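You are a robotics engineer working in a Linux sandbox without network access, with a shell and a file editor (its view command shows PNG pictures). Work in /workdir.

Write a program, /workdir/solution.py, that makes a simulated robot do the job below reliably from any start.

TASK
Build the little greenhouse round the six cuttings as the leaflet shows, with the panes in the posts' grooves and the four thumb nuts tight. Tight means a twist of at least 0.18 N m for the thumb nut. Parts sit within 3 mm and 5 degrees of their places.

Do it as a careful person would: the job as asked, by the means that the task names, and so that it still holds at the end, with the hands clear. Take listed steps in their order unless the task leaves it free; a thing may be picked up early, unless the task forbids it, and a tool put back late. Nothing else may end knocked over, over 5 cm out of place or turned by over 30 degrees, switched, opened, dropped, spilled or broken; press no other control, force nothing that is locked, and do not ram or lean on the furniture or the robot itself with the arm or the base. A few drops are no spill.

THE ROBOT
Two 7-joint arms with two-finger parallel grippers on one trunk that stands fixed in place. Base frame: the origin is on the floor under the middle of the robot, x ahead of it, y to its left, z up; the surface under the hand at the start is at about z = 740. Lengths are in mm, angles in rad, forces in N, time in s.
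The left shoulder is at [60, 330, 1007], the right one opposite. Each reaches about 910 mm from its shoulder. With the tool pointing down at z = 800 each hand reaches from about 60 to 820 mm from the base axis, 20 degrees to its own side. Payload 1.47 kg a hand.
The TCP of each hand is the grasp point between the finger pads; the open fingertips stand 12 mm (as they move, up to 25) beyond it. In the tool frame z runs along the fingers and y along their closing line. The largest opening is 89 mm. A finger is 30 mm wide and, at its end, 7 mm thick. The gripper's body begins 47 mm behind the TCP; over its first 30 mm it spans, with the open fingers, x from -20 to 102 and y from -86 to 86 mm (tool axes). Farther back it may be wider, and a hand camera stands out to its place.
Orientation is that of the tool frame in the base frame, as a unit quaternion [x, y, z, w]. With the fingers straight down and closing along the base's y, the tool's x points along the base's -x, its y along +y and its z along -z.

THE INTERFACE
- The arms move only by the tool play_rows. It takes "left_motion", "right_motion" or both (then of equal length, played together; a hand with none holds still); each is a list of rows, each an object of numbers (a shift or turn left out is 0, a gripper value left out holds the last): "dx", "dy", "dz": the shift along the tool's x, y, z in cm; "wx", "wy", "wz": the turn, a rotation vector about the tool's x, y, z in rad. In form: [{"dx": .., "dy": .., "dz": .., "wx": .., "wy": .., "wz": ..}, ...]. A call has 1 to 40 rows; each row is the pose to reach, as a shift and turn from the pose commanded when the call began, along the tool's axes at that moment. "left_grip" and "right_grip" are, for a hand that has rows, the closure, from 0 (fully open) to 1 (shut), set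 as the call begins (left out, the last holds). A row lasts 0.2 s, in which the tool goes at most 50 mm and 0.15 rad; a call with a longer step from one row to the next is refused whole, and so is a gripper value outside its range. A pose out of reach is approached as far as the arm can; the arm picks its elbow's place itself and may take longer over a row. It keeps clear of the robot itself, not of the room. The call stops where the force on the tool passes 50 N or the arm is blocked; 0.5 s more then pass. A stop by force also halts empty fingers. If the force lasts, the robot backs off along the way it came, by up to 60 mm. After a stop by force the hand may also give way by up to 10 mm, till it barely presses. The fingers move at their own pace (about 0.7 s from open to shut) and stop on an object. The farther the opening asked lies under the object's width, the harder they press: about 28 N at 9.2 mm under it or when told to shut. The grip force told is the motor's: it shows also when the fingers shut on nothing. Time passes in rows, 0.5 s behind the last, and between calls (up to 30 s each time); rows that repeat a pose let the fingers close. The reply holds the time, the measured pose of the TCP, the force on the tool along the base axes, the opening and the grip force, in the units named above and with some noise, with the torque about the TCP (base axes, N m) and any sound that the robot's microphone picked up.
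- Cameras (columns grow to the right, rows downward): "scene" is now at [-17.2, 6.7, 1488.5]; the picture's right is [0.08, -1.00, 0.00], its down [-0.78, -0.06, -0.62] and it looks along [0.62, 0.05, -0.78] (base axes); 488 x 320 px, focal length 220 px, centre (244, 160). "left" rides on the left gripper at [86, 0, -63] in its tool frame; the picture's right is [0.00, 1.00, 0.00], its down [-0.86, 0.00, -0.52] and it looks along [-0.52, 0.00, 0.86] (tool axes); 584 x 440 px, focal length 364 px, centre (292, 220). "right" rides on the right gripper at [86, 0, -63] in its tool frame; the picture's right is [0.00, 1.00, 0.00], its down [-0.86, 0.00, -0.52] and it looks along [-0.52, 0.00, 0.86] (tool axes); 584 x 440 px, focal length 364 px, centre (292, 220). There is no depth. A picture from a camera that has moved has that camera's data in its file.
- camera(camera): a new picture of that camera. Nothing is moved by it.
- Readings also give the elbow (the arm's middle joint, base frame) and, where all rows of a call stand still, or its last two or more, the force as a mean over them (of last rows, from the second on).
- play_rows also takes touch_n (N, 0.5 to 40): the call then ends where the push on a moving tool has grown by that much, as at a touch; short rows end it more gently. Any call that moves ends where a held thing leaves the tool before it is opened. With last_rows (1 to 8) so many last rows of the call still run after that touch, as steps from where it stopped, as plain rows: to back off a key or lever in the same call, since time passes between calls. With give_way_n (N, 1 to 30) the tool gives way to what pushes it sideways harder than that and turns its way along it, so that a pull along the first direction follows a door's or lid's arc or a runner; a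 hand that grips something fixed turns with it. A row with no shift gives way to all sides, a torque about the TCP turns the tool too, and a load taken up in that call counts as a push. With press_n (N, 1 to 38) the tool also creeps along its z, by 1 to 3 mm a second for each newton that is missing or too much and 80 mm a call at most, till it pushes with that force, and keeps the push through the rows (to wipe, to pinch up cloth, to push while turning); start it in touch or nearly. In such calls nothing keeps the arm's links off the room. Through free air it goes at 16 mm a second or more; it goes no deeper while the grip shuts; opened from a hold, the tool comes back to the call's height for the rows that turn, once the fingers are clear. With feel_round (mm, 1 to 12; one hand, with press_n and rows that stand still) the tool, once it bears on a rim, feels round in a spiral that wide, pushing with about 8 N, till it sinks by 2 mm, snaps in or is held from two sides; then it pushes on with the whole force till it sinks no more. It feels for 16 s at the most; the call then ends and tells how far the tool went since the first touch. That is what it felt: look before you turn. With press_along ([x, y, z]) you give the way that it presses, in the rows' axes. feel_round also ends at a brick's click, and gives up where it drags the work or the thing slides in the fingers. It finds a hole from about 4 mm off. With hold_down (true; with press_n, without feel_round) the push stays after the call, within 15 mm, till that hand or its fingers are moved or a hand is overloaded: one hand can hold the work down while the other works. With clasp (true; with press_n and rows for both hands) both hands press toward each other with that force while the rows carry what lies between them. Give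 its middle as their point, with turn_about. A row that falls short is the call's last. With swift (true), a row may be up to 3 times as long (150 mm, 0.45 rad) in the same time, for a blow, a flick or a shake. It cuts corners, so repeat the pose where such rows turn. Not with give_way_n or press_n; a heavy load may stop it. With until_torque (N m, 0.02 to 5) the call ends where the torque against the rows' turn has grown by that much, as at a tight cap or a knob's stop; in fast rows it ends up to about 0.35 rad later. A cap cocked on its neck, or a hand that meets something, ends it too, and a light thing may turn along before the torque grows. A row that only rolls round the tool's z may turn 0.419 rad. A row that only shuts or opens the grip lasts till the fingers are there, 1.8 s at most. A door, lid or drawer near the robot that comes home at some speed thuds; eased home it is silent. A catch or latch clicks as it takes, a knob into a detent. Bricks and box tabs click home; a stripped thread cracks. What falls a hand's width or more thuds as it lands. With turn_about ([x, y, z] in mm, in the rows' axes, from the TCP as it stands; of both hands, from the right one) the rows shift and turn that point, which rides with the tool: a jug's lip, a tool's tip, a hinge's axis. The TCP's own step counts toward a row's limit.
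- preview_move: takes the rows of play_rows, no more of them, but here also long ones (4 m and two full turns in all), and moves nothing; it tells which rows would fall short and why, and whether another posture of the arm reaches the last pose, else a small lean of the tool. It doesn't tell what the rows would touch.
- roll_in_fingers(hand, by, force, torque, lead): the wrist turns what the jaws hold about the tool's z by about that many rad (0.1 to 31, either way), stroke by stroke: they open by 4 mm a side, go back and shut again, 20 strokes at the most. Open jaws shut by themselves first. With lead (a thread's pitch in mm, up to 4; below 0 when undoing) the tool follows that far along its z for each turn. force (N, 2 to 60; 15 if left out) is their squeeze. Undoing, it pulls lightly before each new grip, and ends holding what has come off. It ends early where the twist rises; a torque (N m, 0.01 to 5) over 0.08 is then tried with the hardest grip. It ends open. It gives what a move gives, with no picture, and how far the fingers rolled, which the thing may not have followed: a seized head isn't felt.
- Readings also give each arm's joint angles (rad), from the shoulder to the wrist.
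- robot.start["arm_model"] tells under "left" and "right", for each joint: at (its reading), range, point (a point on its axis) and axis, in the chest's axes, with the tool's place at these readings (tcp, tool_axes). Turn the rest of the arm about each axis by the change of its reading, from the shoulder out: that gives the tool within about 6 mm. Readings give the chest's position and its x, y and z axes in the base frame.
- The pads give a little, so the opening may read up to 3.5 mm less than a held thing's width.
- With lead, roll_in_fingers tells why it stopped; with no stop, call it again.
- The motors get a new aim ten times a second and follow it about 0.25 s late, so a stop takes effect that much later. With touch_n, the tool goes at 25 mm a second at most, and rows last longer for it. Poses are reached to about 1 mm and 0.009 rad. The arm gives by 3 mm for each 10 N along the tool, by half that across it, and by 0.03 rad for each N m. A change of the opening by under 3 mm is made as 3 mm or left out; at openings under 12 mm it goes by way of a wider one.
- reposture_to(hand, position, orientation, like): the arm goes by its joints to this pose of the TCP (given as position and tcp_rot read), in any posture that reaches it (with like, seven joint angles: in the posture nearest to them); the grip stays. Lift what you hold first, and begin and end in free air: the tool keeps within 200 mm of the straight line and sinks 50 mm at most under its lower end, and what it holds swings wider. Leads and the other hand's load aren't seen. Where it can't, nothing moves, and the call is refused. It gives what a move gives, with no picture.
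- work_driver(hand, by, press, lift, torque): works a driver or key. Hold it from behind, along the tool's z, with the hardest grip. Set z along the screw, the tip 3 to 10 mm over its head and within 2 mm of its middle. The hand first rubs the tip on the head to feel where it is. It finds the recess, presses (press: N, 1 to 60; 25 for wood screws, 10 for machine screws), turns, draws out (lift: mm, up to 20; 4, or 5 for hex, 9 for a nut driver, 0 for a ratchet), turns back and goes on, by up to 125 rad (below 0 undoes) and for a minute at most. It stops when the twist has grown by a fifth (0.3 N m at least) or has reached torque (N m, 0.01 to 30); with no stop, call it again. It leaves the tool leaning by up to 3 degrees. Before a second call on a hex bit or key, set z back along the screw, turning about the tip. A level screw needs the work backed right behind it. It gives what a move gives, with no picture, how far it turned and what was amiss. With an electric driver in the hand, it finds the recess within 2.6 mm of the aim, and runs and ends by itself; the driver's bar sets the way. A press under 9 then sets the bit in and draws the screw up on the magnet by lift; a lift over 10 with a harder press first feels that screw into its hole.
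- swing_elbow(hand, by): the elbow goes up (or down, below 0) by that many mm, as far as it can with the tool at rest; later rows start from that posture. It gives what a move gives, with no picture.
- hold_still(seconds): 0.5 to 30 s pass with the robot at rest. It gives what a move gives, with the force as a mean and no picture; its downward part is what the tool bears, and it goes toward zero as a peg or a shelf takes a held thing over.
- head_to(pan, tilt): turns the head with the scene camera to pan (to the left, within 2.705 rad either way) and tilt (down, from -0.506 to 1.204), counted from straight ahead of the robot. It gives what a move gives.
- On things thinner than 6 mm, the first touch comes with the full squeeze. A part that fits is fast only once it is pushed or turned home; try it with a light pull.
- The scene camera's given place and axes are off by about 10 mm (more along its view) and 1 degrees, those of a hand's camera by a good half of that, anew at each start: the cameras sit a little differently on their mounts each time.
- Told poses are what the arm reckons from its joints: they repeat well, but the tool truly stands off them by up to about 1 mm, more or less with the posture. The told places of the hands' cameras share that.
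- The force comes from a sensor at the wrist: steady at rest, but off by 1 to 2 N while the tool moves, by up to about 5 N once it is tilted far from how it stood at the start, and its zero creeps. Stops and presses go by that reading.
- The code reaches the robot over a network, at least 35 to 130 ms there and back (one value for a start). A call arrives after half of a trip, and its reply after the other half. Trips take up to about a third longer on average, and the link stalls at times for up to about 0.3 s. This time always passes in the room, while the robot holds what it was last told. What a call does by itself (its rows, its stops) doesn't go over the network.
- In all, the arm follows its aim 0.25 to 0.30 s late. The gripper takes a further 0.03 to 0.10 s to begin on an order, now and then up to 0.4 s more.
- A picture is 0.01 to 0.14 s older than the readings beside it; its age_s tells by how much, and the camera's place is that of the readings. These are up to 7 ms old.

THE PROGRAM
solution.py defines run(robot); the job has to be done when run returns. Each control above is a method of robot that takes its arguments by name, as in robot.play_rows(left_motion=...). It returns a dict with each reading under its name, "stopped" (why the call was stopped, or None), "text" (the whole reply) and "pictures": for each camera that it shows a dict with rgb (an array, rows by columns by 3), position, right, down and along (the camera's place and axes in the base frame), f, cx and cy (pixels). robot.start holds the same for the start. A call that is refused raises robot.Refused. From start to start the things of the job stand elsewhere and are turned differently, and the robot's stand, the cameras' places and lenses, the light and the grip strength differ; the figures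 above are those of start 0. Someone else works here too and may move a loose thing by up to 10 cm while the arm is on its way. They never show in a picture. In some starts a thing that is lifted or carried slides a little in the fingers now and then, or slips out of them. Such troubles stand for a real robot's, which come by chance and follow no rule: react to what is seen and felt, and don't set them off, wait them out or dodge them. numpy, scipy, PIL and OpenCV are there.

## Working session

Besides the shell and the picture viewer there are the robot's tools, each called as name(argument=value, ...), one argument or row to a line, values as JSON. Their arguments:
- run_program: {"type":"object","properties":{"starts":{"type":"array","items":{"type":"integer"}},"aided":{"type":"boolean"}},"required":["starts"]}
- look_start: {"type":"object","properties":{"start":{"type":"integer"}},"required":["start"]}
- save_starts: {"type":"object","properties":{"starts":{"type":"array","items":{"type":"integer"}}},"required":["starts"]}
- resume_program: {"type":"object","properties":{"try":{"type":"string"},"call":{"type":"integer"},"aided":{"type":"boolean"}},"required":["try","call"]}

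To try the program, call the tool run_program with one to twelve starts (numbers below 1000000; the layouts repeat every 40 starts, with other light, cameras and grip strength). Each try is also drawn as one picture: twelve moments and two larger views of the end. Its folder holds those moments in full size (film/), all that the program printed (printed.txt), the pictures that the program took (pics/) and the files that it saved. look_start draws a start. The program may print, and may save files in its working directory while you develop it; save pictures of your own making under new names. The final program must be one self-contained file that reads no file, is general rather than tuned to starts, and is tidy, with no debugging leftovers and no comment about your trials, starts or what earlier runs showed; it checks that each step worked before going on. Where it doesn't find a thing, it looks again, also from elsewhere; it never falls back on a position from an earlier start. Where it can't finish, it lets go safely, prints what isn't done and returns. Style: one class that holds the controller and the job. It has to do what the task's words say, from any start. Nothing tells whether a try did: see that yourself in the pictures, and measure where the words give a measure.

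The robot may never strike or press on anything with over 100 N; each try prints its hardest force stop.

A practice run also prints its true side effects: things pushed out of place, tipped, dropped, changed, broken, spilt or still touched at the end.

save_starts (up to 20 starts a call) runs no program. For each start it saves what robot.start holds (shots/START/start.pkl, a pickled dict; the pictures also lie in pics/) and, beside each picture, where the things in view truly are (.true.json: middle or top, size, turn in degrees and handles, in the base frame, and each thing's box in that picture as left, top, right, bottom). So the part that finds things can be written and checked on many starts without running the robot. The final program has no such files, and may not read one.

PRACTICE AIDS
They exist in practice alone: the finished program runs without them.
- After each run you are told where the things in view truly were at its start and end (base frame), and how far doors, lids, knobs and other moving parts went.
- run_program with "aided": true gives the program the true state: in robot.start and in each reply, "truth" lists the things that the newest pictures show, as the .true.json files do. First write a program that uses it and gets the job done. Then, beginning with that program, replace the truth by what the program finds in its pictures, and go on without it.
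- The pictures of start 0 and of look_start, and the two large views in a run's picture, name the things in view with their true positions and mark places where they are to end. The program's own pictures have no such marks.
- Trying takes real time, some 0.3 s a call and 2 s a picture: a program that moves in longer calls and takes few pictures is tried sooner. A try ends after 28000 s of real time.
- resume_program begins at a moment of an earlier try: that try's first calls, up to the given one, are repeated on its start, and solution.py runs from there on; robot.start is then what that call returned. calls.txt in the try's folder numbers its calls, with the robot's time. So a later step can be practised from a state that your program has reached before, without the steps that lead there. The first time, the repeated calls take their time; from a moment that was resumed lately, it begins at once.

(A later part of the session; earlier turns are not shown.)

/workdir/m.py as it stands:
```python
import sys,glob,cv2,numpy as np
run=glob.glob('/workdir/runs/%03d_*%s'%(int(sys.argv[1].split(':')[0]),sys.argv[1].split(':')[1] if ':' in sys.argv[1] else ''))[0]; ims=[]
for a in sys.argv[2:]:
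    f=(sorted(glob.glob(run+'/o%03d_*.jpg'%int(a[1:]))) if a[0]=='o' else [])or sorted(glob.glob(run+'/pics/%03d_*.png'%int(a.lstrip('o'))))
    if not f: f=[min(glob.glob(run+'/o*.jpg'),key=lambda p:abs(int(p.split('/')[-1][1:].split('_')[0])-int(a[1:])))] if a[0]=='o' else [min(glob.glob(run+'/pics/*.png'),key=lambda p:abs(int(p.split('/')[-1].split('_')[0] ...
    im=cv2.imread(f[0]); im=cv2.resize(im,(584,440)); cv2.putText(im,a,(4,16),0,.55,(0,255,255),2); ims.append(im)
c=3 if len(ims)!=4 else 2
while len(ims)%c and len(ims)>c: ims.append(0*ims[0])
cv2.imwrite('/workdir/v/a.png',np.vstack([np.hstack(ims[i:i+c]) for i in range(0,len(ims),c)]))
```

```bash
cd /workdir; sed -n 900,1160p src/e_job.py
```

```text
            goal = self.insert_pane(hand, goal, views) if part.kind in PANES else self.insert(hand, goal)
        self.settle(hand, goal)
        if part.kind is NUT:
            self.tighten(hand, goal)
        else:
            self.let_go(hand)
        self.confirm(hand, part, seat)

    # ------------------------------------------------------------ a pane that lies flat

    def way_to_brink(self, part, give):
        """The first of two straight shifts that bring the pane to jut out over the table's edge, and the room for both.

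        The pane may brush past things by the give, and is to come off the nuts that it lies on.
        """
        sort, (low, high) = part.kind, self.board
        flat, middle = laid_flat(sort, part.pose), middle_of(sort, part.pose) * (1, 1, 0)
        things, brink = self.obstacles(part, *self.loose(NUT)), low[0] + sort.top / 2 - OVERHANG
        things = things[things[:, 0, 2] + extents(things)[:, 2] > BOARD_Z + 1]
        goals, nuts = self.holder_goals(part), [moved(nut.pose, NUT.solid) for nut in self.loose(NUT)]
        nuts = joined(*[nut for nut in nuts if gap(moved(flat, sort.solid), nut) < 0])

        def swept(T, way):
            return moved([at(*shift) @ T for shift in np.linspace((0, 0, 0), way, 2 + int(norm(way) / 8))], sort.solid)

        def clear(T, way):
            room = gaps(swept(T, way), things, 5)
            return (room >= np.minimum(room[0] - 1 + 0.5 * np.arange(len(room)), 4) - give).all()

        firsts = [np.array([x, y, 0.0]) for x, y in itertools.product(range(-180, 181, 30), repeat=2)
                  if x == y == 0 or middle[0] + x > brink + 20 and low[1] + 50 < middle[1] + y < high[1] - 50]
        firsts = [first for first in firsts if clear(part.pose, first)]
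        ends = [np.array([brink - middle[0], y, 0.0]) for y in range(-400, 401, 25)
                if low[1] + 50 < middle[1] + y < high[1] - 50]
        for end in sorted(ends, key=lambda end: norm(end) + 150 * (gap(moved(at(*end) @ flat, sort.solid), nuts) < 3)):
            there = at(*end) @ flat
            ways = sorted(firsts, key=lambda first: norm(first) + norm(end - first) + 30 * first.any())
            for first in [first for first in ways if first.any() or end[0] < -20 or not end[1]]:
                if clear(at(*first) @ flat if first.any() else part.pose, end - first):
                    if gap(moved(there, sort.solid), things) > 3 and self.plan(part, goals, 50, pose=there):
                        room = joined(swept(part.pose, first), swept(at(*first) @ flat, end - first))
                        return first if first.any() else end, room
                    break
        return None

    def press_for(self, part, way):
        """A hand and a pose in which its shut fingers can press on the pane and go that way with it, or None."""
        things, options = self.obstacles(part), []
        for x, z in itertools.product((0, 25, -25, 45, -45), (0, 18, -18, 33, -33)):
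            point = carry(part.pose, (x, 0, part.kind.top / 2 + z)) + 5 * UP
            for side, lean in itertools.product(range(0, 360, 30), (0, 12, 24)) if point[0] + way[0] > self.board[0][0] + 22 else []:
                T = grip(point, side, lean, 0, depth=-15 * np.sin(np.radians(lean))).tool
                path = np.array([at(*(k * way + height * UP)) @ T for k, height in ((0, 40), (0, 0), (1, 0), (1, 40))])
                options += [(self.effort(hand, path).mean() + np.hypot(x, z) / 12, hand, path) for hand in SIDES]
        for cost, hand, path in sorted(options, key=lambda option: option[0]):
            poses = np.concatenate([np.linspace(A, B, 8) for A, B in zip(path, path[1:])])
            if np.isfinite(cost) and gap(moved(poses, gripper(0)), things) > 3:
                return hand, path[0]
        return None

    def drag(self, part):
        """Draws a pane that lies flat toward the table's edge, where it can be taken by its faces; tells if it could."""
        found = abs(part.pose[2, 1]) > 0.7 and (self.way_to_brink(part, 0) or self.way_to_brink(part, 6))
        log('drag', found and found[0])  #D
        if not found or norm(found[0]) < 1.5:
            return False
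        way, room = found
        nuts = [nut for nut in self.loose(NUT) if gap(moved(nut.pose, NUT.solid), room) < 6]
        before, self.keep_free = self.keep_free, joined(self.keep_free, room)
        move, self.keep_free = self.next_move(nuts, []), before
        if move is not None:
            self.carry_out(move)
            return True
        for share in (1, 0.6, 0.3):
            leg = share * way * min(1, 150 / norm(way))
            hand, above = self.press_for(part, leg) or (None, None)
            if hand is not None:
                self.travel(hand, above, 0)
                self.shift(hand, -60 * UP, 4, touch_n=3)
                start = self.tcp(hand)
                poses = [at(*shift) @ start for shift in np.linspace((0, 0, 0), leg, 2 + int(norm(leg) / 7))]
                self.play(hand, [start] * 4 + poses + poses[-1:] * 2, start, press_n=6, press_along=(-start[2, :3]).tolist())
                self.shift(hand, 45 * UP, 8)
                part.pose = at(*leg) @ laid_flat(part.kind, part.pose)
                for nut in nuts:
                    nut.lost = self.upset = True
                self.measure_part(part, self.look(hand, middle_of(part.kind, part.pose), 220, (0, 70, -70)))
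                return True
        return False

    # ------------------------------------------------------------ the job

    def empty_hands(self):
        """Gets both hands empty and clear of things."""
        for hand in SIDES:
            if self.held[hand] is not None:
                self.set_aside(hand)
            elif gap(moved(self.tcp(hand), self.body(hand)), self.obstacles()) < 15:
                self.set_fingers(hand, max(self.opening[hand], self.now[hand + '_grip_width'] + RELEASE))
                self.back_off(hand)

    def check_base(self):
        """Finds the base afresh, in case it has been moved; it is taken to be in place if something hides it."""
        hand, before = 'left' if self.base[1, 3] > 0 else 'right', self.base
        views = self.look(hand, carry(self.base, BASE_TOP * UP), 400, (0, 60))
        if views and not self.shows_base(views, hand):
            T, support = self.sight_base(views, before)
            if support > 0.3 and self.shows_base(views, hand, levelled(T, BOARD_Z)):
                self.base_home = at(*(self.base - before)[:2, 3]) @ self.base_home

    def work_off(self, pending, act):
        """Acts until nothing is pending; after a setback it first finds what has gone astray."""
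        troubles, seated = 0, 0
        while True:
            try:
                if self.upset:
                    self.empty_hands()
                    self.check_base()
                    self.find_lost()
                    self.upset = False
                if not pending():
                    return
                act()
            except Setback as trouble:
                print('Setback:', trouble)
                log('SETBACK', trouble)  #D
                self.dev_setback(trouble)  #D
                count = sum(part.seat is not None for part in self.parts)
                troubles, seated, self.upset = 1 if count > seated else troubles + 1, max(count, seated), True
                if troubles > PATIENCE:
                    raise

    def move_one(self, *choices):
        """Makes the easiest move for the first of these pairs of parts and seats that allows one."""
        for parts, seats in choices:
            move = self.next_move(parts, seats)
            if parts and parts[0].kind in PANES and not (move and tilt_of(move.goal.pose) < 5) and self.drag(parts[0]):
                return None
            if move is not None:
                return self.carry_out(move)
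        raise Setback('no hand can take the next part')

    def working_place(self):
        """The nearest place of the base at which an upright hand reaches each nut."""
        for back in range(0, 200, 5):
            base = at(x=-back) @ self.base
            tools = [at(*carry(base @ seat, (0, 0, NUT.above + 45))) @ DOWN for seat in NUT.seats]
            if all(max(arm_state(hand, T)[0][0] for hand in SIDES) > 14 for T in tools):
                break
        return base

    def pinch_for(self, goal, grips):
        """A hand and one of the grips that serve to slide the base to the goal."""
        things = joined(self.fixtures, self.solids(), moved(self.base, BASE.solid[1:]))
        options = [(way.cost + self.effort(hand, np.array([T @ way.tool @ at(z=z) for T in (self.base, goal) for z in (0, -90)])).sum(),
                    hand, way) for hand in SIDES for way in grips]
        for cost, hand, way in sorted(options, key=lambda option: option[0]):
            poses = [self.base @ way.tool @ at(z=-z) for z in range(0, 91, 30)]
            if np.isfinite(cost) and gap(moved(poses, gripper(way.width + 16)), things) > 2:
                return hand, way
        raise Setback('no hand can take hold of the base')

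    def near_base(self, sort, margin):
        """The loose parts that lie within a margin of where the base is or is to go."""
        return [part for part in self.loose(sort) if gap(moved(part.pose, sort.solid), self.keep_free, 99) < margin]

    def clear_way(self):
        """Parks a nut that lies in the base's way, or puts a pot that does into a pocket."""
        self.move_one((self.near_base(POT, 12), self.free_seats(POT)[::-1][:3]), (self.near_base(NUT, 6), []),
                      (self.loose(POT), self.free_seats(POT)[2:]))

    def slide_base(self, goal, grips, ease=0):
        """Slides the base to the goal; with ease the hand rises so far and takes weight off it."""
        hand, way = self.pinch_for(goal, grips)
        self.travel(hand, self.base @ way.tool @ at(z=-90), way.width + 16)
        view = self.snap(hand)
        self.measure_base([view], hand)
        if self.nudge(hand, view.tool, self.base @ way.tool, np.zeros(3), 5, touch_n=5):
            raise Setback('the hand met something on its way to the base')
        width = self.set_fingers(hand, 0)
        self.shift(hand, ease * UP)
        for _ in range(3):
            start, before = self.tcp(hand), levelled(self.base, BOARD_Z)
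            stopped = self.nudge(hand, start, levelled(goal, BOARD_Z) @ inv(before) @ start, np.zeros(3), 6)
            log('  slid', width, stopped, self.now[hand + '_wrist_force'], self.now[hand + '_wrist_torque'])  #D
            self.base = levelled(self.tcp(hand) @ inv(start) @ before, BOARD_Z)
            if stopped or not self.shows_base([self.snap(hand)], hand) or norm((goal - self.base)[:2, 3]) < 1.2:
                break
        self.shift(hand, -ease * UP)
        self.set_fingers(hand, way.width + 16)
        self.shift(hand, -90 * self.tcp(hand)[:3, 2], 12)
        self.measure_base([self.snap(hand)], hand)

    def bring_near(self):
        """Draws the base to where all its rods are within reach."""
        goal = self.working_place()
        self.keep_free = moved(goal, solid((-96, 96 + apart(goal, self.base), -124, 124, 0, 200)))
        self.work_off(lambda: (self.base - goal)[0, 3] > 4,
                      lambda: self.clear_way() if self.near_base(POT, 12) + self.near_base(NUT, 6) else self.slide_base(goal, RIB_GRIPS))

    def install(self, *sorts):
        """Puts all the parts of these sorts in their places."""
        def act():
            if not any(map(self.loose, sorts)):
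                self.find_missing()
            parts = [part for sort in sorts for part in self.loose(sort)]
            if not parts:
                raise Setback(f'a {next(filter(self.missing, sorts)).name} was not found')
            fallen_or_in_front = sorted(parts, key=lambda part: (tilt_of(part.pose) < 6, part.pose[0, 3]))
            groups = [[part] for part in fallen_or_in_front] if sorts == PANES else [parts]
            self.move_one(*[(group, self.free_seats(group[0].kind)) for group in groups])

        if POST in sorts:
            self.work_off(lambda: self.near_base(NUT, 25), lambda: self.move_one((self.near_base(NUT, 25), [])))
        self.work_off(lambda: any(map(self.free_seats, sorts)), act)

    def finish(self):
        """Slides the greenhouse back by its handle to where its base stood, and takes the hands away."""
        for _ in range(2):
            try:
                if norm((self.base_home - self.base)[:2, 3]) > 2.2:
                    self.slide_base(self.base_home, HANDLE_GRIPS, 3)
            except Setback as trouble:
                print('Setback:', trouble)
                self.empty_hands()
                self.check_base()
        self.rest(*SIDES)

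    def give_up(self, trouble):
        """Lets go of whatever is held, takes the hands away and tells what isn't done."""
        for way_out in (self.empty_hands, self.lay_down, lambda: self.rest(*SIDES)):
            try:
                way_out()
            except Setback as more:
                print('Setback:', more)
        print('Stopped:', trouble)
        for sort in filter(self.free_seats, STEPS):
            print(f'Not done: {len(self.free_seats(sort))} x {sort.name}')

    def lay_down(self):
        """Lowers what a hand still holds until it touches, and lets go of it."""
        for hand in SIDES:
            if self.held[hand] is not None:
                self.shift(hand, (TABLE_Z - self.tcp(hand)[2, 3]) * UP, 5, touch_n=3)
                self.let_go(hand)

    def stages(self):
        return [self.survey, self.bring_near] + [lambda sorts=sorts: self.install(*sorts) for sorts in ((POT,), (POST,), PANES, (ROOF,), (NUT,))] + [self.finish]


def run(robot):
    job = Greenhouse(robot)
    try:
        for stage in job.stages():
            stage()
    except Setback as trouble:
        job.give_up(trouble)
    else:
        print('The greenhouse is built and its four nuts are tight.')
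```

```bash
cd /workdir; ls runs/046_start259 | grep -i measure | tail -12; grep -n "measure cutting" runs/046_start259/log.txt | head -30 | cut -c1-150
```

```text
o283_measure.jpg
o286_measure.jpg
o310_measure.jpg
o313_measure.jpg
o335_measure.jpg
o338_measure.jpg
o358_measure.jpg
o361_measure.jpg
o385_measure.jpg
o388_measure.jpg
o408_measure.jpg
o411_measure.jpg
47:62 127s  measure cutting 0.71 0.71 [-0.2 0.39 -0.13] err [0.4 1.5 0.5] yaw 0 tilt 0/0
48:65 131s  measure cutting 0.60 0.57 [0.11 -0.29 -0.6] err [0.5 1.2 -0.1] yaw 0 tilt 0/0
70:94 179s  measure cutting 0.74 0.75 [-1.06 -0.16 0.08] err [0.5 0.9 -0.1] yaw 0 tilt 0/0
71:97 183s  measure cutting 0.64 0.61 [-0.28 0.22 -0.09] err [0.3 1. -0.2] yaw 0 tilt 0/0
87:115 214s  measure cutting 0.68 0.68 [-0.08 0.06 0.2] err [1.2 1.1 0.1] yaw -0 tilt 0/0
88:118 219s  measure cutting 0.66 0.63 [-0.03 0. -0.21] err [1.2 1.1 -0.1] yaw -0 tilt 0/0
107:138 257s  measure cutting 0.71 0.71 [-0.63 -0.86 0.06] err [0.1 0.8 0.2] yaw 0 tilt 0/0
108:141 261s  measure cutting 0.62 0.58 [-0.22 0.21 -0.01] err [-0. 0.9 0.2] yaw 0 tilt 0/0
124:160 294s  measure cutting 0.67 0.68 [-0.37 -0.37 0.19] err [1.1 1.1 0.] yaw -0 tilt 0/0
125:163 299s  measure cutting 0.44 0.22 [0.03 0.08 0.07] err [1.2 1.1 0.1] yaw -0 tilt 0/0
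133:185 341s  measure cutting 0.61 0.61 [0.1 0.33 0.24] err [1.4 1.1 -0.1] yaw -0 tilt 0/0
134:188 345s  measure cutting 0.39 0.18 [0.06 0.09 0.14] err [1.4 1.2 0.1] yaw -0 tilt 0/0
142:210 390s  measure cutting 0.66 0.66 [-0.34 0.56 0.1] err [1.2 1.2 -0.] yaw -0 tilt 0/0
143:213 394s  measure cutting 0.38 0.12 [0.01 -0.03 -0.06] err [1.2 1.2 -0.1] yaw 0 tilt 0/0
151:234 434s  measure cutting 0.63 0.64 [-0.13 0.41 0.27] err [1.3 1.2 -0.] yaw -0 tilt 0/0
152:237 438s  measure cutting 0.41 0.19 [0.11 -0.01 0.13] err [1.3 1.2 0.1] yaw 0 tilt 0/0
160:260 488s  measure cutting 0.63 0.63 [-0.12 0.49 0.23] err [1.2 1.3 -0.2] yaw -0 tilt 0/0
161:263 492s  measure cutting 0.37 0.10 [0.05 0.02 0.02] err [1.2 1.3 -0.2] yaw -0 tilt 0/0
168:283 529s  measure cutting 0.67 0.67 [-0.38 0.16 0.26] err [1.1 1. 0.] yaw -0 tilt 0/0
169:286 533s  measure cutting 0.40 0.15 [0.07 0.03 0.11] err [1.1 1. 0.1] yaw -0 tilt 0/0
178:310 581s  measure cutting 0.63 0.64 [0.08 0.33 0.41] err [1.3 1.2 -0.1] yaw -0 tilt 0/0
179:313 585s  measure cutting 0.37 0.10 [0.08 0.05 0.08] err [1.3 1.2 -0.1] yaw 0 tilt 0/0
187:335 632s  measure cutting 0.66 0.66 [-0.27 0.52 0.3] err [1.2 1.2 -0.2] yaw -0 tilt 0/0
188:338 636s  measure cutting 0.39 0.13 [0.08 0.11 0.27] err [1.3 1.3 0.] yaw -0 tilt 0/0
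195:358 674s  measure cutting 0.66 0.67 [-0.08 0.07 0.23] err [1.2 1. -0.1] yaw 0 tilt 0/0
196:361 678s  measure cutting 0.42 0.18 [0.06 0.02 0.02] err [1.2 1. -0.1] yaw 0 tilt 0/0
205:385 729s  measure cutting 0.65 0.65 [-0.1 0.36 0.18] err [1.2 1.1 -0.1] yaw 0 tilt 0/0
206:388 733s  measure cutting 0.36 0.08 [0.05 0.09 0.09] err [1.2 1.1 -0.] yaw -0 tilt 0/0
213:408 771s  measure cutting 0.66 0.66 [-0.3 0.35 0.25] err [1.1 1.1 0.] yaw -0 tilt 0/0
214:411 775s  measure cutting 0.42 0.18 [0.02 0.03 -0.04] err [1.1 1.1 -0.] yaw -0 tilt 0/0
```

```bash
cd /workdir; python3 m.py 46:259 o283 o286 o163 o141; cat src/c_sight.py | sed -n 1,175p
```

```text
# ---------------------------------------------------------------- pictures

def make_view(picture, mount, balance=1.0):
    """A picture with its camera's pose, its gradients and the fingers that stand in it."""
    told = at(*picture['position'])
    axes = np.array([picture['right'], picture['down'], picture['along']]).T
    told[:3, :3] = Rotation.from_matrix(axes).as_matrix()
    image = cv2.GaussianBlur(np.asarray(picture['rgb'], np.float32), (0, 0), 0.7) * np.float32(balance)
    return SimpleNamespace(image=image, told=told, pose=told @ mount, f=float(picture['f']), fingers=solid(),
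                           centre=np.array([picture['cx'], picture['cy']]) - 0.5, slopes=slopes(image))


def slopes(image):
    return [cv2.Sobel(image, cv2.CV_32F, dx, 1 - dx, scale=0.125) for dx in (1, 0)]


def project(view, points):
    """Pixels and depths of points."""
    q = (points - view.pose[:3, 3]) @ view.pose[:3, :3]
    depth = np.maximum(q[..., 2], 1.0)
    return q[..., :2] / depth[..., None] * view.f + view.centre, depth


def in_frame(view, pixels, border=3):
    return ((pixels > border) & (pixels < np.array(view.image.shape[1::-1]) - 1 - border)).all(-1)


def sample(image, pixels):
    pixels = np.asarray(pixels, np.float32)
    return cv2.remap(image, pixels[..., 0], pixels[..., 1], cv2.INTER_LINEAR)


def facing(eye, edges, T):
    """Edge samples as seen from the eye: places, directions, ways out of the part, and which show."""
    sight = unit(carry(inv(T), eye) - edges[:, :3])
    along, face, other, radius = edges[:, 3:6], edges[:, 6:9], edges[:, 9:12], edges[:, 12:13]
    flank = unit(np.cross(along, sight)) * radius
    shown = np.where(radius[:, 0] == 0, np.maximum(dot(face, sight), dot(other, sight)) > 0.03,
                     np.minimum(dot(face, flank), dot(other, flank)) >= 0)
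    out = np.where(radius == 0, np.cross(along, face) * np.sign(dot(np.cross(along, face), other))[:, None], flank)
    out = np.where((radius == 0) & (dot(face, sight)[:, None] < 0), face, out)
    turn = T[:3, :3].T
    return carry(T, edges[:, :3] + flank), along @ turn, out @ turn, shown & (abs(dot(along, sight)) < 0.99)


def find_edges(view, edges, T, blockers, reach):
    """For the edge samples in sight: where the picture has edges within reach px across them."""
    eye = view.pose[:3, 3]
    points, along, out, shown = facing(eye, edges, T)
    pixels, depth = project(view, points)
    shown &= in_frame(view, pixels) & (depth > 25)
    shown[shown] = ~hidden(eye, points[shown], joined(blockers, view.fingers), 1.2)
    if not shown.any():
        return None
    points, pixels = points[shown], pixels[shown]
    along, out = (unit(project(view, points + 0.1 * way[shown])[0] - pixels) for way in (along, out))
    across = along[:, ::-1] * (-1, 1)
    across[dot(across, out) < 0] *= -1
    offsets = np.arange(-reach - 0.5, reach + 0.6, 0.5)
    grid = pixels[:, None] + across[:, None] * offsets[:, None]
    gx, gy = (sum(sample(g, grid + k * along[:, None]) for k in (-1, 0, 1)) / 3 for g in view.slopes)
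    rise, drift = (gx * way[:, None, :1] + gy * way[:, None, 1:] for way in (across, along))
    steep = norm(rise, axis=2)
    fits = (edges[shown, 13:] == 0) | (rise.sum(2) < 0) | (rise[..., 0] < rise[..., 1] - 0.1 * steep)
    fits &= (steep > 2.0) & (steep > 1.5 * norm(drift, axis=2))
    a, b, c = steep[:, :-2], steep[:, 1:-1], steep[:, 2:]
    where = offsets[1:-1] + 0.25 * (a - c) / np.minimum(a - 2 * b + c, -1e-6)
    return SimpleNamespace(view=view, local=carry(inv(T), points), across=across, shown=shown,
                           found=dot(pixels, across)[:, None] + where,
                           strength=(fits[:, 1:-1] & (b > a) & (b >= c)) * b / (b + 5.0))


def fit(views, edges, T, slack, blockers, reaches_px=(8, 5, 3, 2), prior=None):
    """The pose near T at which the edges lie on the pictures' edges, and the share of them that do.

    slack is how far the pose may be from the prior, along (mm) and about (degrees) its own axes.
    """
    prior = T if prior is None else prior
    stiffness = np.diag(1 / (np.array(slack) * np.repeat([1, np.pi / 180], 3)) ** 2)
    hits = total = 0
    for reach in reaches_px:
        sights = [s for s in (find_edges(view, edges, T, blockers, reach) for view in views) if s]
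        for scale in np.linspace(0.5, 0.25, 4) * reach:
            off = inv(prior) @ T
            normal, pull = stiffness.copy(), stiffness @ np.r_[off[:3, 3], turn_of(off)]
            hits = total = 0
            for s in sights:
                pixels, depth = project(s.view, carry(T, s.local))
                misses = dot(pixels, s.across)[:, None] - s.found
                weights = s.strength / (1 + (misses / scale) ** 2) ** 2
                best = np.arange(len(misses)), weights.argmax(1)
                miss, weight = misses[best], weights[best]
                rate = np.c_[s.across * s.view.f, -dot(s.across, pixels - s.view.centre)] / depth[:, None]
                rate = rate @ s.view.pose[:3, :3].T @ T[:3, :3]
                rate = np.c_[rate, np.cross(s.local, rate)]
                normal += rate.T @ (rate * weight[:, None])
                pull += rate.T @ (weight * miss)
                hits += (s.strength[best] * (abs(miss) < 1.0)).sum()
                total += len(miss)
            change = -np.linalg.solve(normal, pull)
            T = T @ step(change[:3], change[3:])
    return T, hits / max(total, 20)


def fit_seated(views, sort, goal, blockers):
    """The pose of a part that is in or just over its place, and its support."""
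    slack = (0.5, 0.5, 4, 1, 1, 3) if sort is NUT else (1.5, 1.5, 4, 3, 3, 5)
    fits = [fit(views, sort.edges, goal @ at(z=z), slack, blockers, (5, 3, 2)) for z in (0, 4, 8, 12)]
    return max(fits, key=lambda found: found[1] - 0.005 * apart(found[0], goal))


def sits(off):
    """Whether a part that is off its place by this pose counts as seated."""
    return norm(off[:3, 3]) < 2.8 and np.degrees(norm(turn_of(off))) < 4


def fit_held(view, sort, in_hand, slack):
    """The pose in the tool's frame at which a held part shows best, if it has slid or turned or not."""
    edges, fits = carried(in_hand, sort.edges), []
    down = -view.tool[2, :3]
    for drop, turn in itertools.product((0, 4, 8) if slack[2] > 1 else (0,), (0, 5, -5) if slack[4] > 2 else (0,)):
        start = view.tool @ at(*(drop * down)) @ rot('y', turn)
        T, support = fit([view], edges, start, slack, solid(), (8, 5, 3, 2), view.tool)
        fits.append((support * (0.93 if drop or turn else 1), inv(view.tool) @ T @ in_hand))
    return max(fits, key=lambda found: found[0])[::-1]


def pane_end(tool, sort, in_hand):
    """The bottom and the top corner of the held pane's end by the camera, and the way out of that end."""
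    side = np.sign(in_hand[0, 0])
    corners = [(side * (sort.solid[0, 4, 0] + 0.2), 0, z) for z in (2.5, sort.top - 2.8)]
    return carry(tool @ in_hand, corners), side * (tool @ in_hand)[:3, 0]


def fit_pane_end(view, sort, in_hand):
    """The pose in the tool's frame at which both corners of a held pane's end show best over the plain board."""
    corners, out = pane_end(at(), sort, in_hand)
    patch = np.array([along * out + across * in_hand[:3, 1] for along in (0.25, 0.5, 0.75, 1) for across in (-0.7, 0, 0.7)])
    points = np.array([corner + way * size * patch for corner, size in zip(corners, (2.0, 1.0)) for way in (-1, 1)])
    slides = np.array(list(itertools.product(np.arange(-3.5, 3.6, 0.5), np.arange(-1, 9.1, 0.5), np.arange(-9, 9.1, 0.2))))
    turns = Rotation.from_euler('y', slides[:, 2:], degrees=True).as_matrix()
    shifts = slides[:, :1] * out - slides[:, 1:2] * in_hand[:3, 2]
    pixels = project(view, carry(view.tool, points.reshape(-1, 3) @ turns.transpose(0, 2, 1) + shifts[:, None]))[0]
    shades = sample(np.log(view.image[..., :2].sum(2) + 16), pixels).reshape(len(slides), 2, 2, -1).mean(3)
    steps = (shades[..., 0] - shades[..., 1]) * in_frame(view, pixels, 1).all(1)[:, None]
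    steps = steps / np.maximum(steps.max(0), 0.03)
    best = np.argmax(steps.sum(1) - 0.02 * ((slides / (1.3, 4, 2.5)) ** 2).sum(1) - 0.2 * (slides[:, 1] > 1))
    return at(*shifts[best]) @ rot('y', slides[best, 2]) @ in_hand, steps[best].min()


def chroma(image):
    """Log ratios of red to green and of green to blue."""
    logs = np.log(image + 8.0)
    return logs[..., 0] - logs[..., 1], logs[..., 1] - logs[..., 2]


def white_balance(views, base):
    """Gains for red, green and blue that give the board round the base its own colour."""
    points = carry(base, [(x, y, 0) for x in range(-180, 140, 10) for y in range(-220, 221, 10) if abs(y) > 140 or x < -110])
    colours = []
    for view in views:
        pixels = project(view, points)[0]
        colours.append(sample(view.image, pixels[None])[0, in_frame(view, pixels)])
    red, yellow = np.median(chroma(np.vstack(colours)), axis=1) - BOARD_CHROMA
    return np.exp(1.08 * np.array([-red, 0, yellow], np.float32))


def plan_view(view, image, corner, size, pitch):
    """The image laid on a level plane: row i and column j lie at corner + pitch * (i, j, 0)."""
    camera = np.array([[view.f, 0, view.centre[0]], [0, view.f, view.centre[1]], [0, 0, 1]])
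    plane = np.array([[0, pitch, 0], [pitch, 0, 0], corner - view.pose[:3, 3]]).T
    return cv2.warpPerspective(image, camera @ view.pose[:3, :3].T @ plane, (int(size[1]), int(size[0])),
                               flags=cv2.INTER_LINEAR | cv2.WARP_INVERSE_MAP)
```

View /workdir/v/a.png

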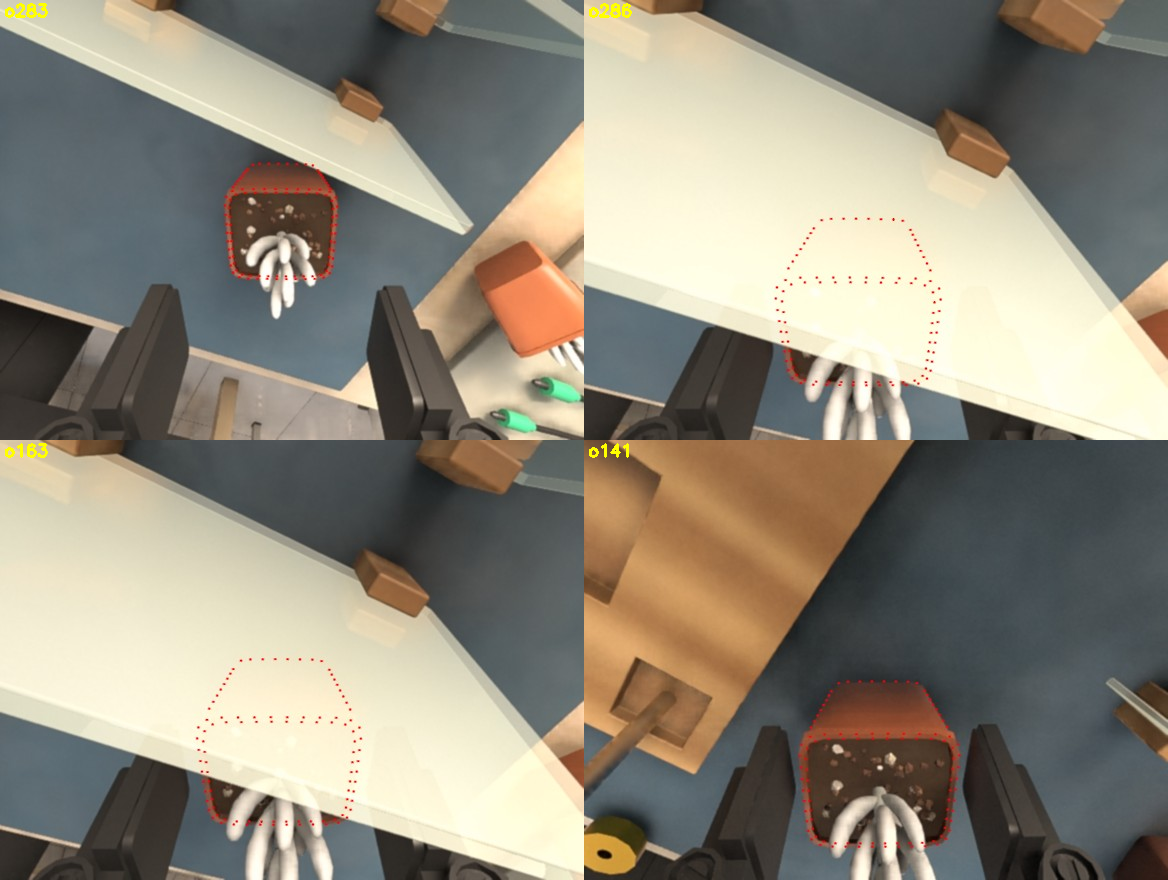

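```bash
cd /workdir; grep -E "SLIP|DROP|TRUE|SETBACK|move |add|measure short|drag|study" runs/046_start262/log.txt | awk '$1>500' | cut -c1-170 | tail -70
```

```text
657 1181s  add short pane False [126.59 -616.98 56.81] 89.65 err far
669 1205s  study short pane 5 [118.17 -277.12 90.43] 0.57 0.47
669 1205s  add short pane True [-15.79 -301.75 -0.19] 0.00 err [-1.2 2.3 0.] yaw 0 tilt 0/0
669 1205s drag [-203.49 -25. 0.]
681 1242s  measure short pane 0.85 0.89 [0.61 1.25 -0.5] err [-0.5 0.9 -0.3] yaw -0 tilt 90/90
681 1242s drag [-55.38 0. 0.]
693 1270s  measure short pane 0.77 0.87 [2.54 0.82 -0.73] err [-1.4 0.7 -0.4] yaw -0 tilt 90/90
693 1270s move short pane right park 0 lean -15 16.03 8.00 [-194.78 -140.32 0.57] 90.15 [29.29 -298.27 -0.19]
699 1282s  measure short pane 0.24 0.27 [-0.05 -0.8 0.52] err [-0. 0. -1.9] yaw 2 tilt 93/90
702 1286s  measure short pane 0.22 0.21 [1.37 0.28 -0.31] err [0.7 0.3 -2.3] yaw 1 tilt 93/90
702 1286s SETBACK a short pane is not where it was
710 1302s TRUE [([371.0, -73.0, 750.0], 180.0, 90)]
739 1369s  study short pane 5 [-194.7 -187.68 3.38] 0.53 0.59
739 1369s  add short pane True [-194.62 -141.15 2.21] 91.28 err [-1.3 -0.1 0.4] yaw -0 tilt 91/90
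739 1369s move short pane right park 0 lean -15 15.80 8.00 [-194.62 -141.15 2.21] 91.28 [29.27 -298.27 -0.25]
743 1374s  measure short pane 0.33 0.21 [-1.43 2.23 0.39] err [2.1 2.4 1.1] yaw 6 tilt 91/90
743 1374s SETBACK a short pane is not where it was
749 1388s TRUE [([371.0, -73.0, 750.0], 180.0, 90)]
777 1450s  study short pane 5 [-195.3 -187.77 2.33] 0.53 0.60
777 1450s  add short pane True [-194.7 -140.99 2.24] 91.17 err [-1.4 0. 0.6] yaw -0 tilt 91/90
777 1450s move short pane right park 0 lean -15 15.82 8.00 [-194.7 -140.99 2.24] 91.17 [29.17 -298.22 -0.35]
781 1456s  measure short pane 0.28 0.26 [-3.87 5.85 2.4] err [-3.1 5.9 2.7] yaw 2 tilt 92/90
784 1459s  measure short pane 0.22 0.20 [-2.25 2.43 0.92] err [-5.1 8.4 3.7] yaw 3 tilt 91/90
784 1459s SETBACK a short pane is not where it was
792 1475s TRUE [([371.0, -73.0, 750.0], 180.0, 90)]
820 1539s  study short pane 5 [-194.92 -188.21 2.58] 0.50 0.57
820 1539s  add short pane True [-194.98 -234.75 1.19] 89.53 err [-1.2 0.3 1.] yaw -0 tilt 90/90
820 1539s move short pane right park 0 lean -15 15.96 8.00 [-194.98 -234.75 1.19] 89.53 [29.42 -298.28 -0.41]
824 1544s  measure short pane 0.27 0.26 [-2.26 6.21 1.62] err [-5.2 6.5 3.] yaw 2 tilt 89/90
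827 1548s  measure short pane 0.21 0.23 [0.4 2.26 0.71] err [-5.5 8.7 3.5] yaw 3 tilt 89/90
827 1548s SETBACK a short pane is not where it was
836 1566s TRUE [([371.0, -73.0, 750.0], 180.0, 90)]
864 1628s  study short pane 5 [-195.01 -187.88 1.42] 0.45 0.56
864 1628s  add short pane True [-195.39 -234.63 1.26] 89.82 err [-1.3 0.4 0.9] yaw -0 tilt 90/90
864 1628s move short pane right park 0 lean -15 16.01 8.00 [-195.39 -234.63 1.26] 89.82 [29.1 -298.27 -0.52]
868 1633s  measure short pane 0.27 0.28 [-2.02 5.8 1.74] err [-4.8 6.2 3.2] yaw 1 tilt 89/90
871 1637s  measure short pane 0.27 0.30 [3.76 2.57 1.37] err [-3.1 8.7 4.] yaw 4 tilt 90/90
876 1645s DROP short pane [-194.21 -213.09 4.51] 59.42
876 1645s SETBACK a short pane was dropped
885 1663s TRUE [([371.0, -62.0, 750.0], -179.0, 90)]
913 1726s  study short pane 5 [-194.58 -175.66 1.33] 0.46 0.58
913 1726s  add short pane True [-193.74 -222.96 1.37] 89.94 err [-1.3 1. 0.9] yaw 0 tilt 90/90
913 1726s move short pane right park 0 lean 15 16.07 8.00 [-193.74 -222.96 1.37] 89.94 [29.28 -298.15 -0.51]
918 1734s  measure short pane 0.46 0.47 [0.6 -0.31 -0.45] err [-0.5 0.7 0.6] yaw 0 tilt 90/90
921 1738s  measure short pane 0.45 0.45 [-0.1 -0.31 -0.16] err [-0.7 0.3 0.4] yaw 0 tilt 90/90
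936 1769s TRUE [([594.0, -186.0, 796.0], -90.0, 179)]
960 1817s  study short pane 5 [28.6 -299.17 44.89] 0.54 0.49
960 1817s  add short pane True [29.54 -299.7 -0.4] 0.00 err [0.1 1.3 0.] yaw -0 tilt 0/179
960 1817s move short pane right seat lean 0 0.90 0.00 [-15.78 -301.73 -0.4] 0.00 [-0.04 -103. 21.6]
970 1835s  measure short pane 0.63 0.74 [0.27 -1.51 -0.06] err [-0.7 0.8 -0.1] yaw -0 tilt 0/0
973 1839s  measure short pane 0.62 0.75 [-0.05 -0. 0.18] err [-0.7 0.8 0.1] yaw -0 tilt 0/0
1002 1880s move short pane left seat lean 15 2.50 0.33 [29.81 -300.52 0.71] 0.00 [-0.03 103. 22.71]
1011 1894s  measure short pane 0.73 0.75 [-0.14 -0.3 0.41] err [-0.4 1.1 0.4] yaw -0 tilt 0/179
1014 1898s  measure short pane 0.76 0.90 [0.61 -0.04 0.] err [-0.1 1. 0.4] yaw -0 tilt 1/179
1019 1905s DROP short pane [30.04 -299.5 21.97] 0.87
1019 1905s SETBACK a short pane was dropped
1025 1914s TRUE [([594.0, -187.0, 796.0], -90.0, 178)]
1050 1966s  study short pane 5 [28.66 -300.15 45.74] 0.55 0.52
1050 1966s  add short pane True [29.52 -300.37 -0.54] 0.00 err [0.1 1.5 0.] yaw 0 tilt 0/178
1050 1966s move short pane left seat lean 15 2.53 0.33 [29.52 -300.37 -0.54] 0.00 [0.07 103. 21.46]
1059 1982s  measure short pane 0.72 0.82 [-1.37 -0.63 -0.03] err [-1.3 0.9 -0.] yaw -0 tilt 0/178
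1062 1985s  measure short pane 0.77 0.91 [0.5 -0.04 0.01] err [-1.1 0.9 -0.] yaw -0 tilt 0/178
1090 2029s move long pane right seat lean 0 1.64 0.73 [74.56 -297.08 -1.24] 0.11 [-75. 0.06 22.12]
1130 2090s move long pane right seat lean -10 4.12 2.04 [119.64 -299.1 -1.19] 0.20 [75. -0. 22.71]
1146 2116s DROP long pane [120.39 -301.54 27.57] 0.28
1146 2116s SETBACK a long pane was dropped
1153 2129s TRUE [([685.0, -178.0, 796.0], -90.0, 0)]
1177 2178s  study long pane 5 [119.13 -291.5 46.62] 0.64 0.53
1177 2178s  add long pane True [119.24 -290.97 -0.78] 0.00 err [-1.3 1.8 0.] yaw 0 tilt 0/0
1177 2178s move long pane right seat lean -10 4.12 2.04 [119.24 -290.97 -0.78] 0.00 [75. -0.09 21.22]
```

```bash
cd /workdir; grep -E "SLIP|DROP|TRUE|SETBACK|move |add|measure short|drag|study|route" runs/046_start263/log.txt | awk '$1>600' | cut -c1-170 | tail -75
```

```text
1745 3236s  study short pane 5 [-179.6 -226.36 31.98] 0.17 0.36
1791 3308s  study short pane 5 [85.98 19.76 110.62] 0.22 0.39
1804 3339s  study short pane 5 [86.01 -446.93 38.49] 0.29 0.43
1820 3376s  study short pane 5 [-99.66 -32.42 42.7] 0.18 0.38
1820 3376s move short pane right park 0 lean -30 20.49 13.00 [25.46 -296.6 28.1] 90.79 [-14.76 -299.89 0.86]
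1825 3387s  measure short pane 0.49 0.47 [0.49 -0.36 -0.54] err [0.4 0.5 -0.3] yaw 0 tilt 90/90
1828 3391s  measure short pane 0.47 0.44 [-0.1 0.21 -0.05] err [0.3 0.7 -0.4] yaw 0 tilt 90/90
1874 3443s TRUE [([550.0, -332.0, 796.0], -90.0, 180)]
1896 3485s  study short pane 5 [-14.91 -298.4 48.13] 0.49 0.49
1896 3485s  add short pane True [-14.85 -298.25 0.97] 0.00 err [0.2 0.2 0.] yaw 0 tilt 0/180
1907 3508s  study short pane 5 [75.15 -269.42 47.4] 0.53 0.49
1907 3508s  add short pane False [-15.18 -297.59 0.97] 0.00 err [-0.1 0.8 0.] yaw 0 tilt 0/180
1920 3537s  study short pane 5 [-9.53 -483.65 20.29] 0.32 0.42
1920 3537s  add short pane False [129.44 -619.24 54.43] 91.08 err far
1967 3609s  study short pane 5 [118.68 -286.88 48.47] 0.40 0.39
1967 3609s  add short pane True [27.4 -286.28 12.89] 30.64 err far
1967 3609s move short pane right park 0 lean 45 21.37 13.00 [27.4 -286.28 12.89] 30.64 [30.55 -300.02 0.97]
1973 3626s  measure short pane 0.13 0.16 [1.62 -1.04 0.79] err far
1973 3626s SETBACK a short pane is not where it was
1980 3639s TRUE []
2002 3682s  study short pane 5 [99.95 -291.59 57.59] 0.55 0.57
2002 3682s  add short pane False [-15.09 -297.48 1.] 0.00 err [0. 0.9 0.] yaw 0 tilt 0/180
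2014 3710s  study short pane 5 [36.37 -478.5 39.59] 0.28 0.47
2026 3734s  study short pane 5 [-142.65 -154.22 60.28] 0.17 0.29
2074 3809s  study short pane 5 [88.68 3.33 84.84] 0.29 0.38
2088 3838s  study short pane 5 [-97.92 35.3 43.79] 0.24 0.31
2103 3874s  study short pane 5 [-97.94 -26.14 43.18] 0.19 0.38
2103 3874s move short pane right seat lean 0 1.06 0.00 [-14.91 -298.17 1.] 0.00 [-0.28 -103. 23.]
2112 3888s  measure short pane 0.67 0.74 [0.14 0.24 -0.79] err [0.3 0.4 -0.8] yaw 0 tilt 0/180
2115 3892s  measure short pane 0.63 0.57 [-0.03 -0.02 -0.09] err [0.3 0.4 -0.9] yaw 0 tilt 0/180
2117 3894s  route HIGH 14 harm 48 [43 68 92 116 141]
2124 3905s DROP short pane [-0.34 -103.03 142.19] 0.32
2124 3905s SETBACK a short pane was dropped
2130 3913s TRUE [([565.0, -137.0, 818.0], 0.0, 180)]
2157 3971s  study short pane 5 [3.6 -103.65 72.03] 0.49 0.31
2157 3971s  add short pane False [7.32 -100.98 21.64] 1.08 err [7.2 1.8 -1.4] yaw -0 tilt 1/180
2168 3995s  study short pane 5 [98.52 -268.1 56.47] 0.32 0.35
2168 3995s  add short pane True [99.35 -276.96 2.95] 14.93 err far
2168 3995s drag False
2168 3995s move long pane right seat lean 0 5.14 4.00 [75.87 -299.84 0.05] 0.32 [-75. 0.2 23.02]
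2183 4018s  route low 39 harm 164 [106 116 106 106 81 31 16 86 136 136 136 156 156]
2211 4066s move short pane right park 0 lean -5 1.63 0.08 [99.66 -276.41 3.53] 14.93 [-14.29 -299.57 1.59]
2215 4071s  measure short pane 0.02 0.04 [0.88 -0.27 1.01] err far
2215 4071s SETBACK a short pane is not where it was
2219 4077s TRUE []
2241 4119s  study short pane 5 [119.22 -273.71 50.75] 0.38 0.34
2241 4119s  add short pane True [88.96 -284.54 5.56] 19.44 err far
2241 4119s drag False
2241 4119s move long pane right seat lean 5 6.52 4.00 [120.6 -299.98 0.4] 0.23 [75. -0.22 23.27]
2256 4147s  route low 38 harm 103 [106 106 106 106 106 106 106 106 91 46 65 115 149]
2283 4195s move short pane right park 0 lean 10 3.57 1.33 [89.53 -284.09 5.97] 19.44 [121.17 -299.52 1.68]
2287 4200s  measure short pane 0.06 0.03 [-0.03 -1.7 1.] err far
2287 4200s SETBACK a short pane is not where it was
2291 4206s TRUE []
2313 4249s  study short pane 5 [-3.78 -369.38 117.] 0.17 0.32
2324 4272s  study short pane 5 [36.69 -482.28 20.23] 0.28 0.50
2337 4301s  study short pane 5 [70.33 -420.25 27.72] 0.34 0.39
2337 4301s  add short pane False [128.18 -618.99 58.17] 89.67 err far
2381 4365s  study short pane 5 [90.31 -35.18 98.02] 0.71 0.35
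2381 4365s  add short pane False [-4.79 -102.69 22.24] 0.32 err [-5.1 0.8 -1.2] yaw 0 tilt 0/180
2392 4388s  study short pane 5 [91.78 24.23 71.74] 0.52 0.32
2392 4388s  add short pane False [75.51 22.21 22.18] 0.25 err far
2409 4430s  study short pane 5 [-73.57 -28.14 73.16] 0.61 0.38
2409 4430s  add short pane False [6.75 -103.78 22.13] 0.82 err [6.9 0.3 -1.3] yaw -0 tilt 1/180
2459 4509s  study short pane 5 [91.78 56.29 71.83] 0.59 0.32
2459 4509s  add short pane False [75.49 20.2 23.76] 0.03 err far
2471 4534s  study short pane 5 [-212.09 -187.03 35.06] 0.25 0.28
2482 4559s  study short pane 5 [150.85 -446.05 44.68] 0.35 0.42
2482 4559s  add short pane False [126.08 -618.84 53.21] 87.29 err far
2482 4559s SETBACK a short pane was not found
2537 4652s  study short pane 5 [67.45 -445.87 42.63] 0.29 0.44
2550 4679s  study short pane 5 [-198.03 128.56 75.94] 0.25 0.30
2565 4717s  study short pane 5 [-76.69 6.96 117.26] 0.48 0.39
2565 4717s  add short pane False [-72.48 -28.2 22.17] 1.38 err far
2565 4717s SETBACK a short pane was not found
```

```bash
cd /workdir; grep -E "at seat" runs/046_start26[023]/log.txt | cut -c1-170; grep -E "SLIP|DROP|TRUE|SETBACK|move |add|measure short|drag|study|route" runs/046_start263/log.txt | awk '$1>1000 && $1<1750' | grep -v "add short pane False" | cut -c1-150 | tail -60
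```

```text
runs/046_start262/log.txt:250 430s  at seat post 0.75 [0.04 0.22 5.54] [0.7 0.23 1.31]
runs/046_start262/log.txt:298 510s  at seat post 0.16 [0.61 -0.18 4.89] [-0.67 -0.37 -0.7]
runs/046_start262/log.txt:574 1031s  at seat short pane 0.07 [0. -0.02 -0.11] [0.14 -0.94 -0.53]
runs/046_start263/log.txt:355 640s  at seat post 0.81 [0.7 0.35 5.66] [0.82 -0.1 -2.56]
runs/046_start263/log.txt:436 786s  at seat post 0.78 [-0.87 0.61 6.24] [0.08 0.32 16.5]
runs/046_start263/log.txt:465 836s  at seat post 0.79 [-0.23 0.4 6.16] [0.04 0.18 14.5]
runs/046_start263/log.txt:496 889s  at seat post 0.79 [-0.37 1.07 6.24] [-0.06 0.17 14.61]
runs/046_start263/log.txt:526 945s  at seat post 0.80 [0.17 0.14 6.42] [0.03 0.23 14.3]
runs/046_start263/log.txt:557 1001s  at seat post 0.79 [-0.71 0.19 5.95] [0.03 0.12 10.77]
runs/046_start263/log.txt:2141 3933s  at seat short pane 0.66 [0. 0.08 -0.03] [-0.17 0.02 0.22]
1119 2057s  measure short pane 0.32 0.35 [-7.48 8.79 -1.17] err [-33.6 -5. -0.5] yaw 0 tilt 90/90
1119 2057s SETBACK a short pane is not where it was
1124 2066s TRUE [([464.0, -239.0, 750.0], 9.0, 90)]
1148 2114s  study short pane 5 [-100.11 -205.25 3.27] 0.49 0.59
1148 2114s  add short pane True [-93.18 -250.72 1.83] 90.74 err [0.4 1. -0.8] yaw 0 tilt 91/90
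1159 2137s  study short pane 5 [-225.68 -261.06 70.26] 0.46 0.58
1170 2160s  study short pane 5 [-157.58 -224.03 90.11] 0.55 0.56
1220 2242s  study short pane 5 [-97.57 31.33 43.04] 0.16 0.34
1232 2268s  study short pane 5 [181.11 -447.87 44.36] 0.57 0.43
1243 2292s  study short pane 5 [136.11 -476.44 45.16] 0.33 0.40
1243 2292s drag [-95.63 0. 0.]
1253 2319s  measure short pane 0.72 0.78 [2.06 -0.51 -1.7] err [-0.1 0.5 -1.] yaw -0 tilt 90/90
1253 2319s move short pane right park 0 lean 0 15.30 8.00 [-186.75 -251.24 0.86] 89.77 [30.64 -299.88 1.06]
1258 2327s  measure short pane 0.33 0.34 [0.42 0.36 0.61] err [0.3 0.8 -0.2] yaw -0 tilt 90/90
1261 2331s  measure short pane 0.35 0.33 [-0.1 -2.31 -0.8] err [0.4 -1.5 -0.7] yaw -0 tilt 89/90
1264 2334s  route low 22 harm 48 [22 21 20 19 18 47 46 36]
1277 2362s TRUE [([595.0, -332.0, 796.0], -90.0, 0)]
1301 2410s  study short pane 5 [29.81 -297.91 45.37] 0.48 0.48
1301 2410s  add short pane True [30.21 -298.24 1.02] 0.00 err [0.3 0.2 0.] yaw 0 tilt 0/0
1312 2433s  study short pane 5 [76.79 -273.07 50.12] 0.51 0.43
1323 2456s  study short pane 5 [-22.65 -414.97 76.27] 0.48 0.33
1372 2535s  study short pane 5 [-107.68 11.05 72.6] 0.16 0.34
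1384 2560s  study short pane 5 [92.09 -487.84 118.15] 0.32 0.55
1396 2586s  study short pane 5 [213.52 448.42 43.37] 0.26 0.28
1396 2586s move short pane right seat lean 0 1.06 0.00 [30.21 -298.24 1.02] 0.00 [-0.28 -103. 23.02]
1405 2601s  measure short pane 0.70 0.73 [-0.2 0.67 -0.9] err [-0. 0.8 -0.9] yaw 0 tilt 0/0
1408 2606s  measure short pane 0.65 0.62 [-0.16 -0.07 -0.04] err [-0.1 0.8 -0.9] yaw 0 tilt 0/0
1410 2607s  route low 20 harm 56 [36 46 46 66 116 116 149]
1413 2615s DROP short pane [1.94 -196.3 117.77] 0.47
1413 2615s SETBACK a short pane was dropped
1419 2624s TRUE [([549.0, -258.0, 769.0], -20.0, 74)]
1443 2675s  study short pane 5 [-16.78 -223.74 21.27] 0.54 0.68
1443 2675s  add short pane True [0.55 -181.56 6.98] 74.26 err [-0.2 1. -1.3] yaw -0 tilt 74/74
1454 2698s  study short pane 5 [78.28 -284.61 117.62] 0.53 0.53
1465 2721s  study short pane 5 [107.38 -302.59 51.91] 0.52 0.34
1510 2786s  study short pane 5 [93.17 -1.65 72.82] 0.26 0.33
1523 2817s  study short pane 5 [149.22 -443.88 43.45] 0.47 0.34
1534 2841s  study short pane 5 [93.42 -445.15 47.86] 0.49 0.33
1534 2841s move short pane right park 0 lean -15 11.97 5.00 [0.55 -181.56 6.98] 74.26 [-14.75 -299.99 1.02]
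1540 2852s  measure short pane 0.51 0.50 [-0.25 -0.45 0.78] err [-0.7 0.6 -0.7] yaw -1 tilt 74/74
1543 2856s  measure short pane 0.51 0.51 [0.1 -0.08 0.13] err [-0.7 0.5 -0.6] yaw -1 tilt 75/74
1557 2882s TRUE [([550.0, -334.0, 796.0], -90.0, 0)]
1579 2924s  study short pane 5 [-15.97 -299.41 46.69] 0.54 0.50
1579 2924s  add short pane True [-14.83 -300.13 0.87] 0.00 err [0.2 0.4 0.] yaw 0 tilt 0/0
1592 2953s  study short pane 5 [75.7 -272.93 50.5] 0.55 0.53
1603 2976s  study short pane 5 [22.11 -449.82 40.27] 0.31 0.45
1652 3053s  study short pane 5 [-199.85 138.2 46.52] 0.26 0.35
1664 3078s  study short pane 5 [46.7 -449.51 38.47] 0.27 0.49
1676 3105s  study short pane 5 [124.59 -447.56 45.08] 0.50 0.40
1676 3105s move short pane right seat lean 0 1.06 0.00 [-14.83 -300.13 0.87] 0.00 [-0.28 -103. 22.87]
1684 3117s  measure short pane 0.65 0.72 [0.07 0.41 -0.39] err [0.2 0.8 -0.4] yaw 0 tilt 0/0
1687 3121s  measure short pane 0.63 0.59 [0. 0.01 -0.14] err [0.2 0.8 -0.5] yaw 0 tilt 0/0
1689 3123s  route low 20 harm 49 [36 46 46 46 46 99 149]
1692 3128s DROP short pane [-54.27 -306.87 36.57] 0.47
1692 3128s SETBACK a short pane was dropped
1698 3139s TRUE [([544.0, -336.0, 776.0], -84.0, 90)]
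1723 3191s  study short pane 5 [-21.23 -301.39 28.32] 0.48 0.68
1723 3191s  add short pane True [25.46 -296.6 28.1] 90.79 err [-0.1 0.7 -0.4] yaw 0 tilt 91/90
1734 3214s  study short pane 5 [100.45 -288. 139.88] 0.65 0.66
1745 3236s  study short pane 5 [-179.6 -226.36 31.98] 0.17 0.36
```

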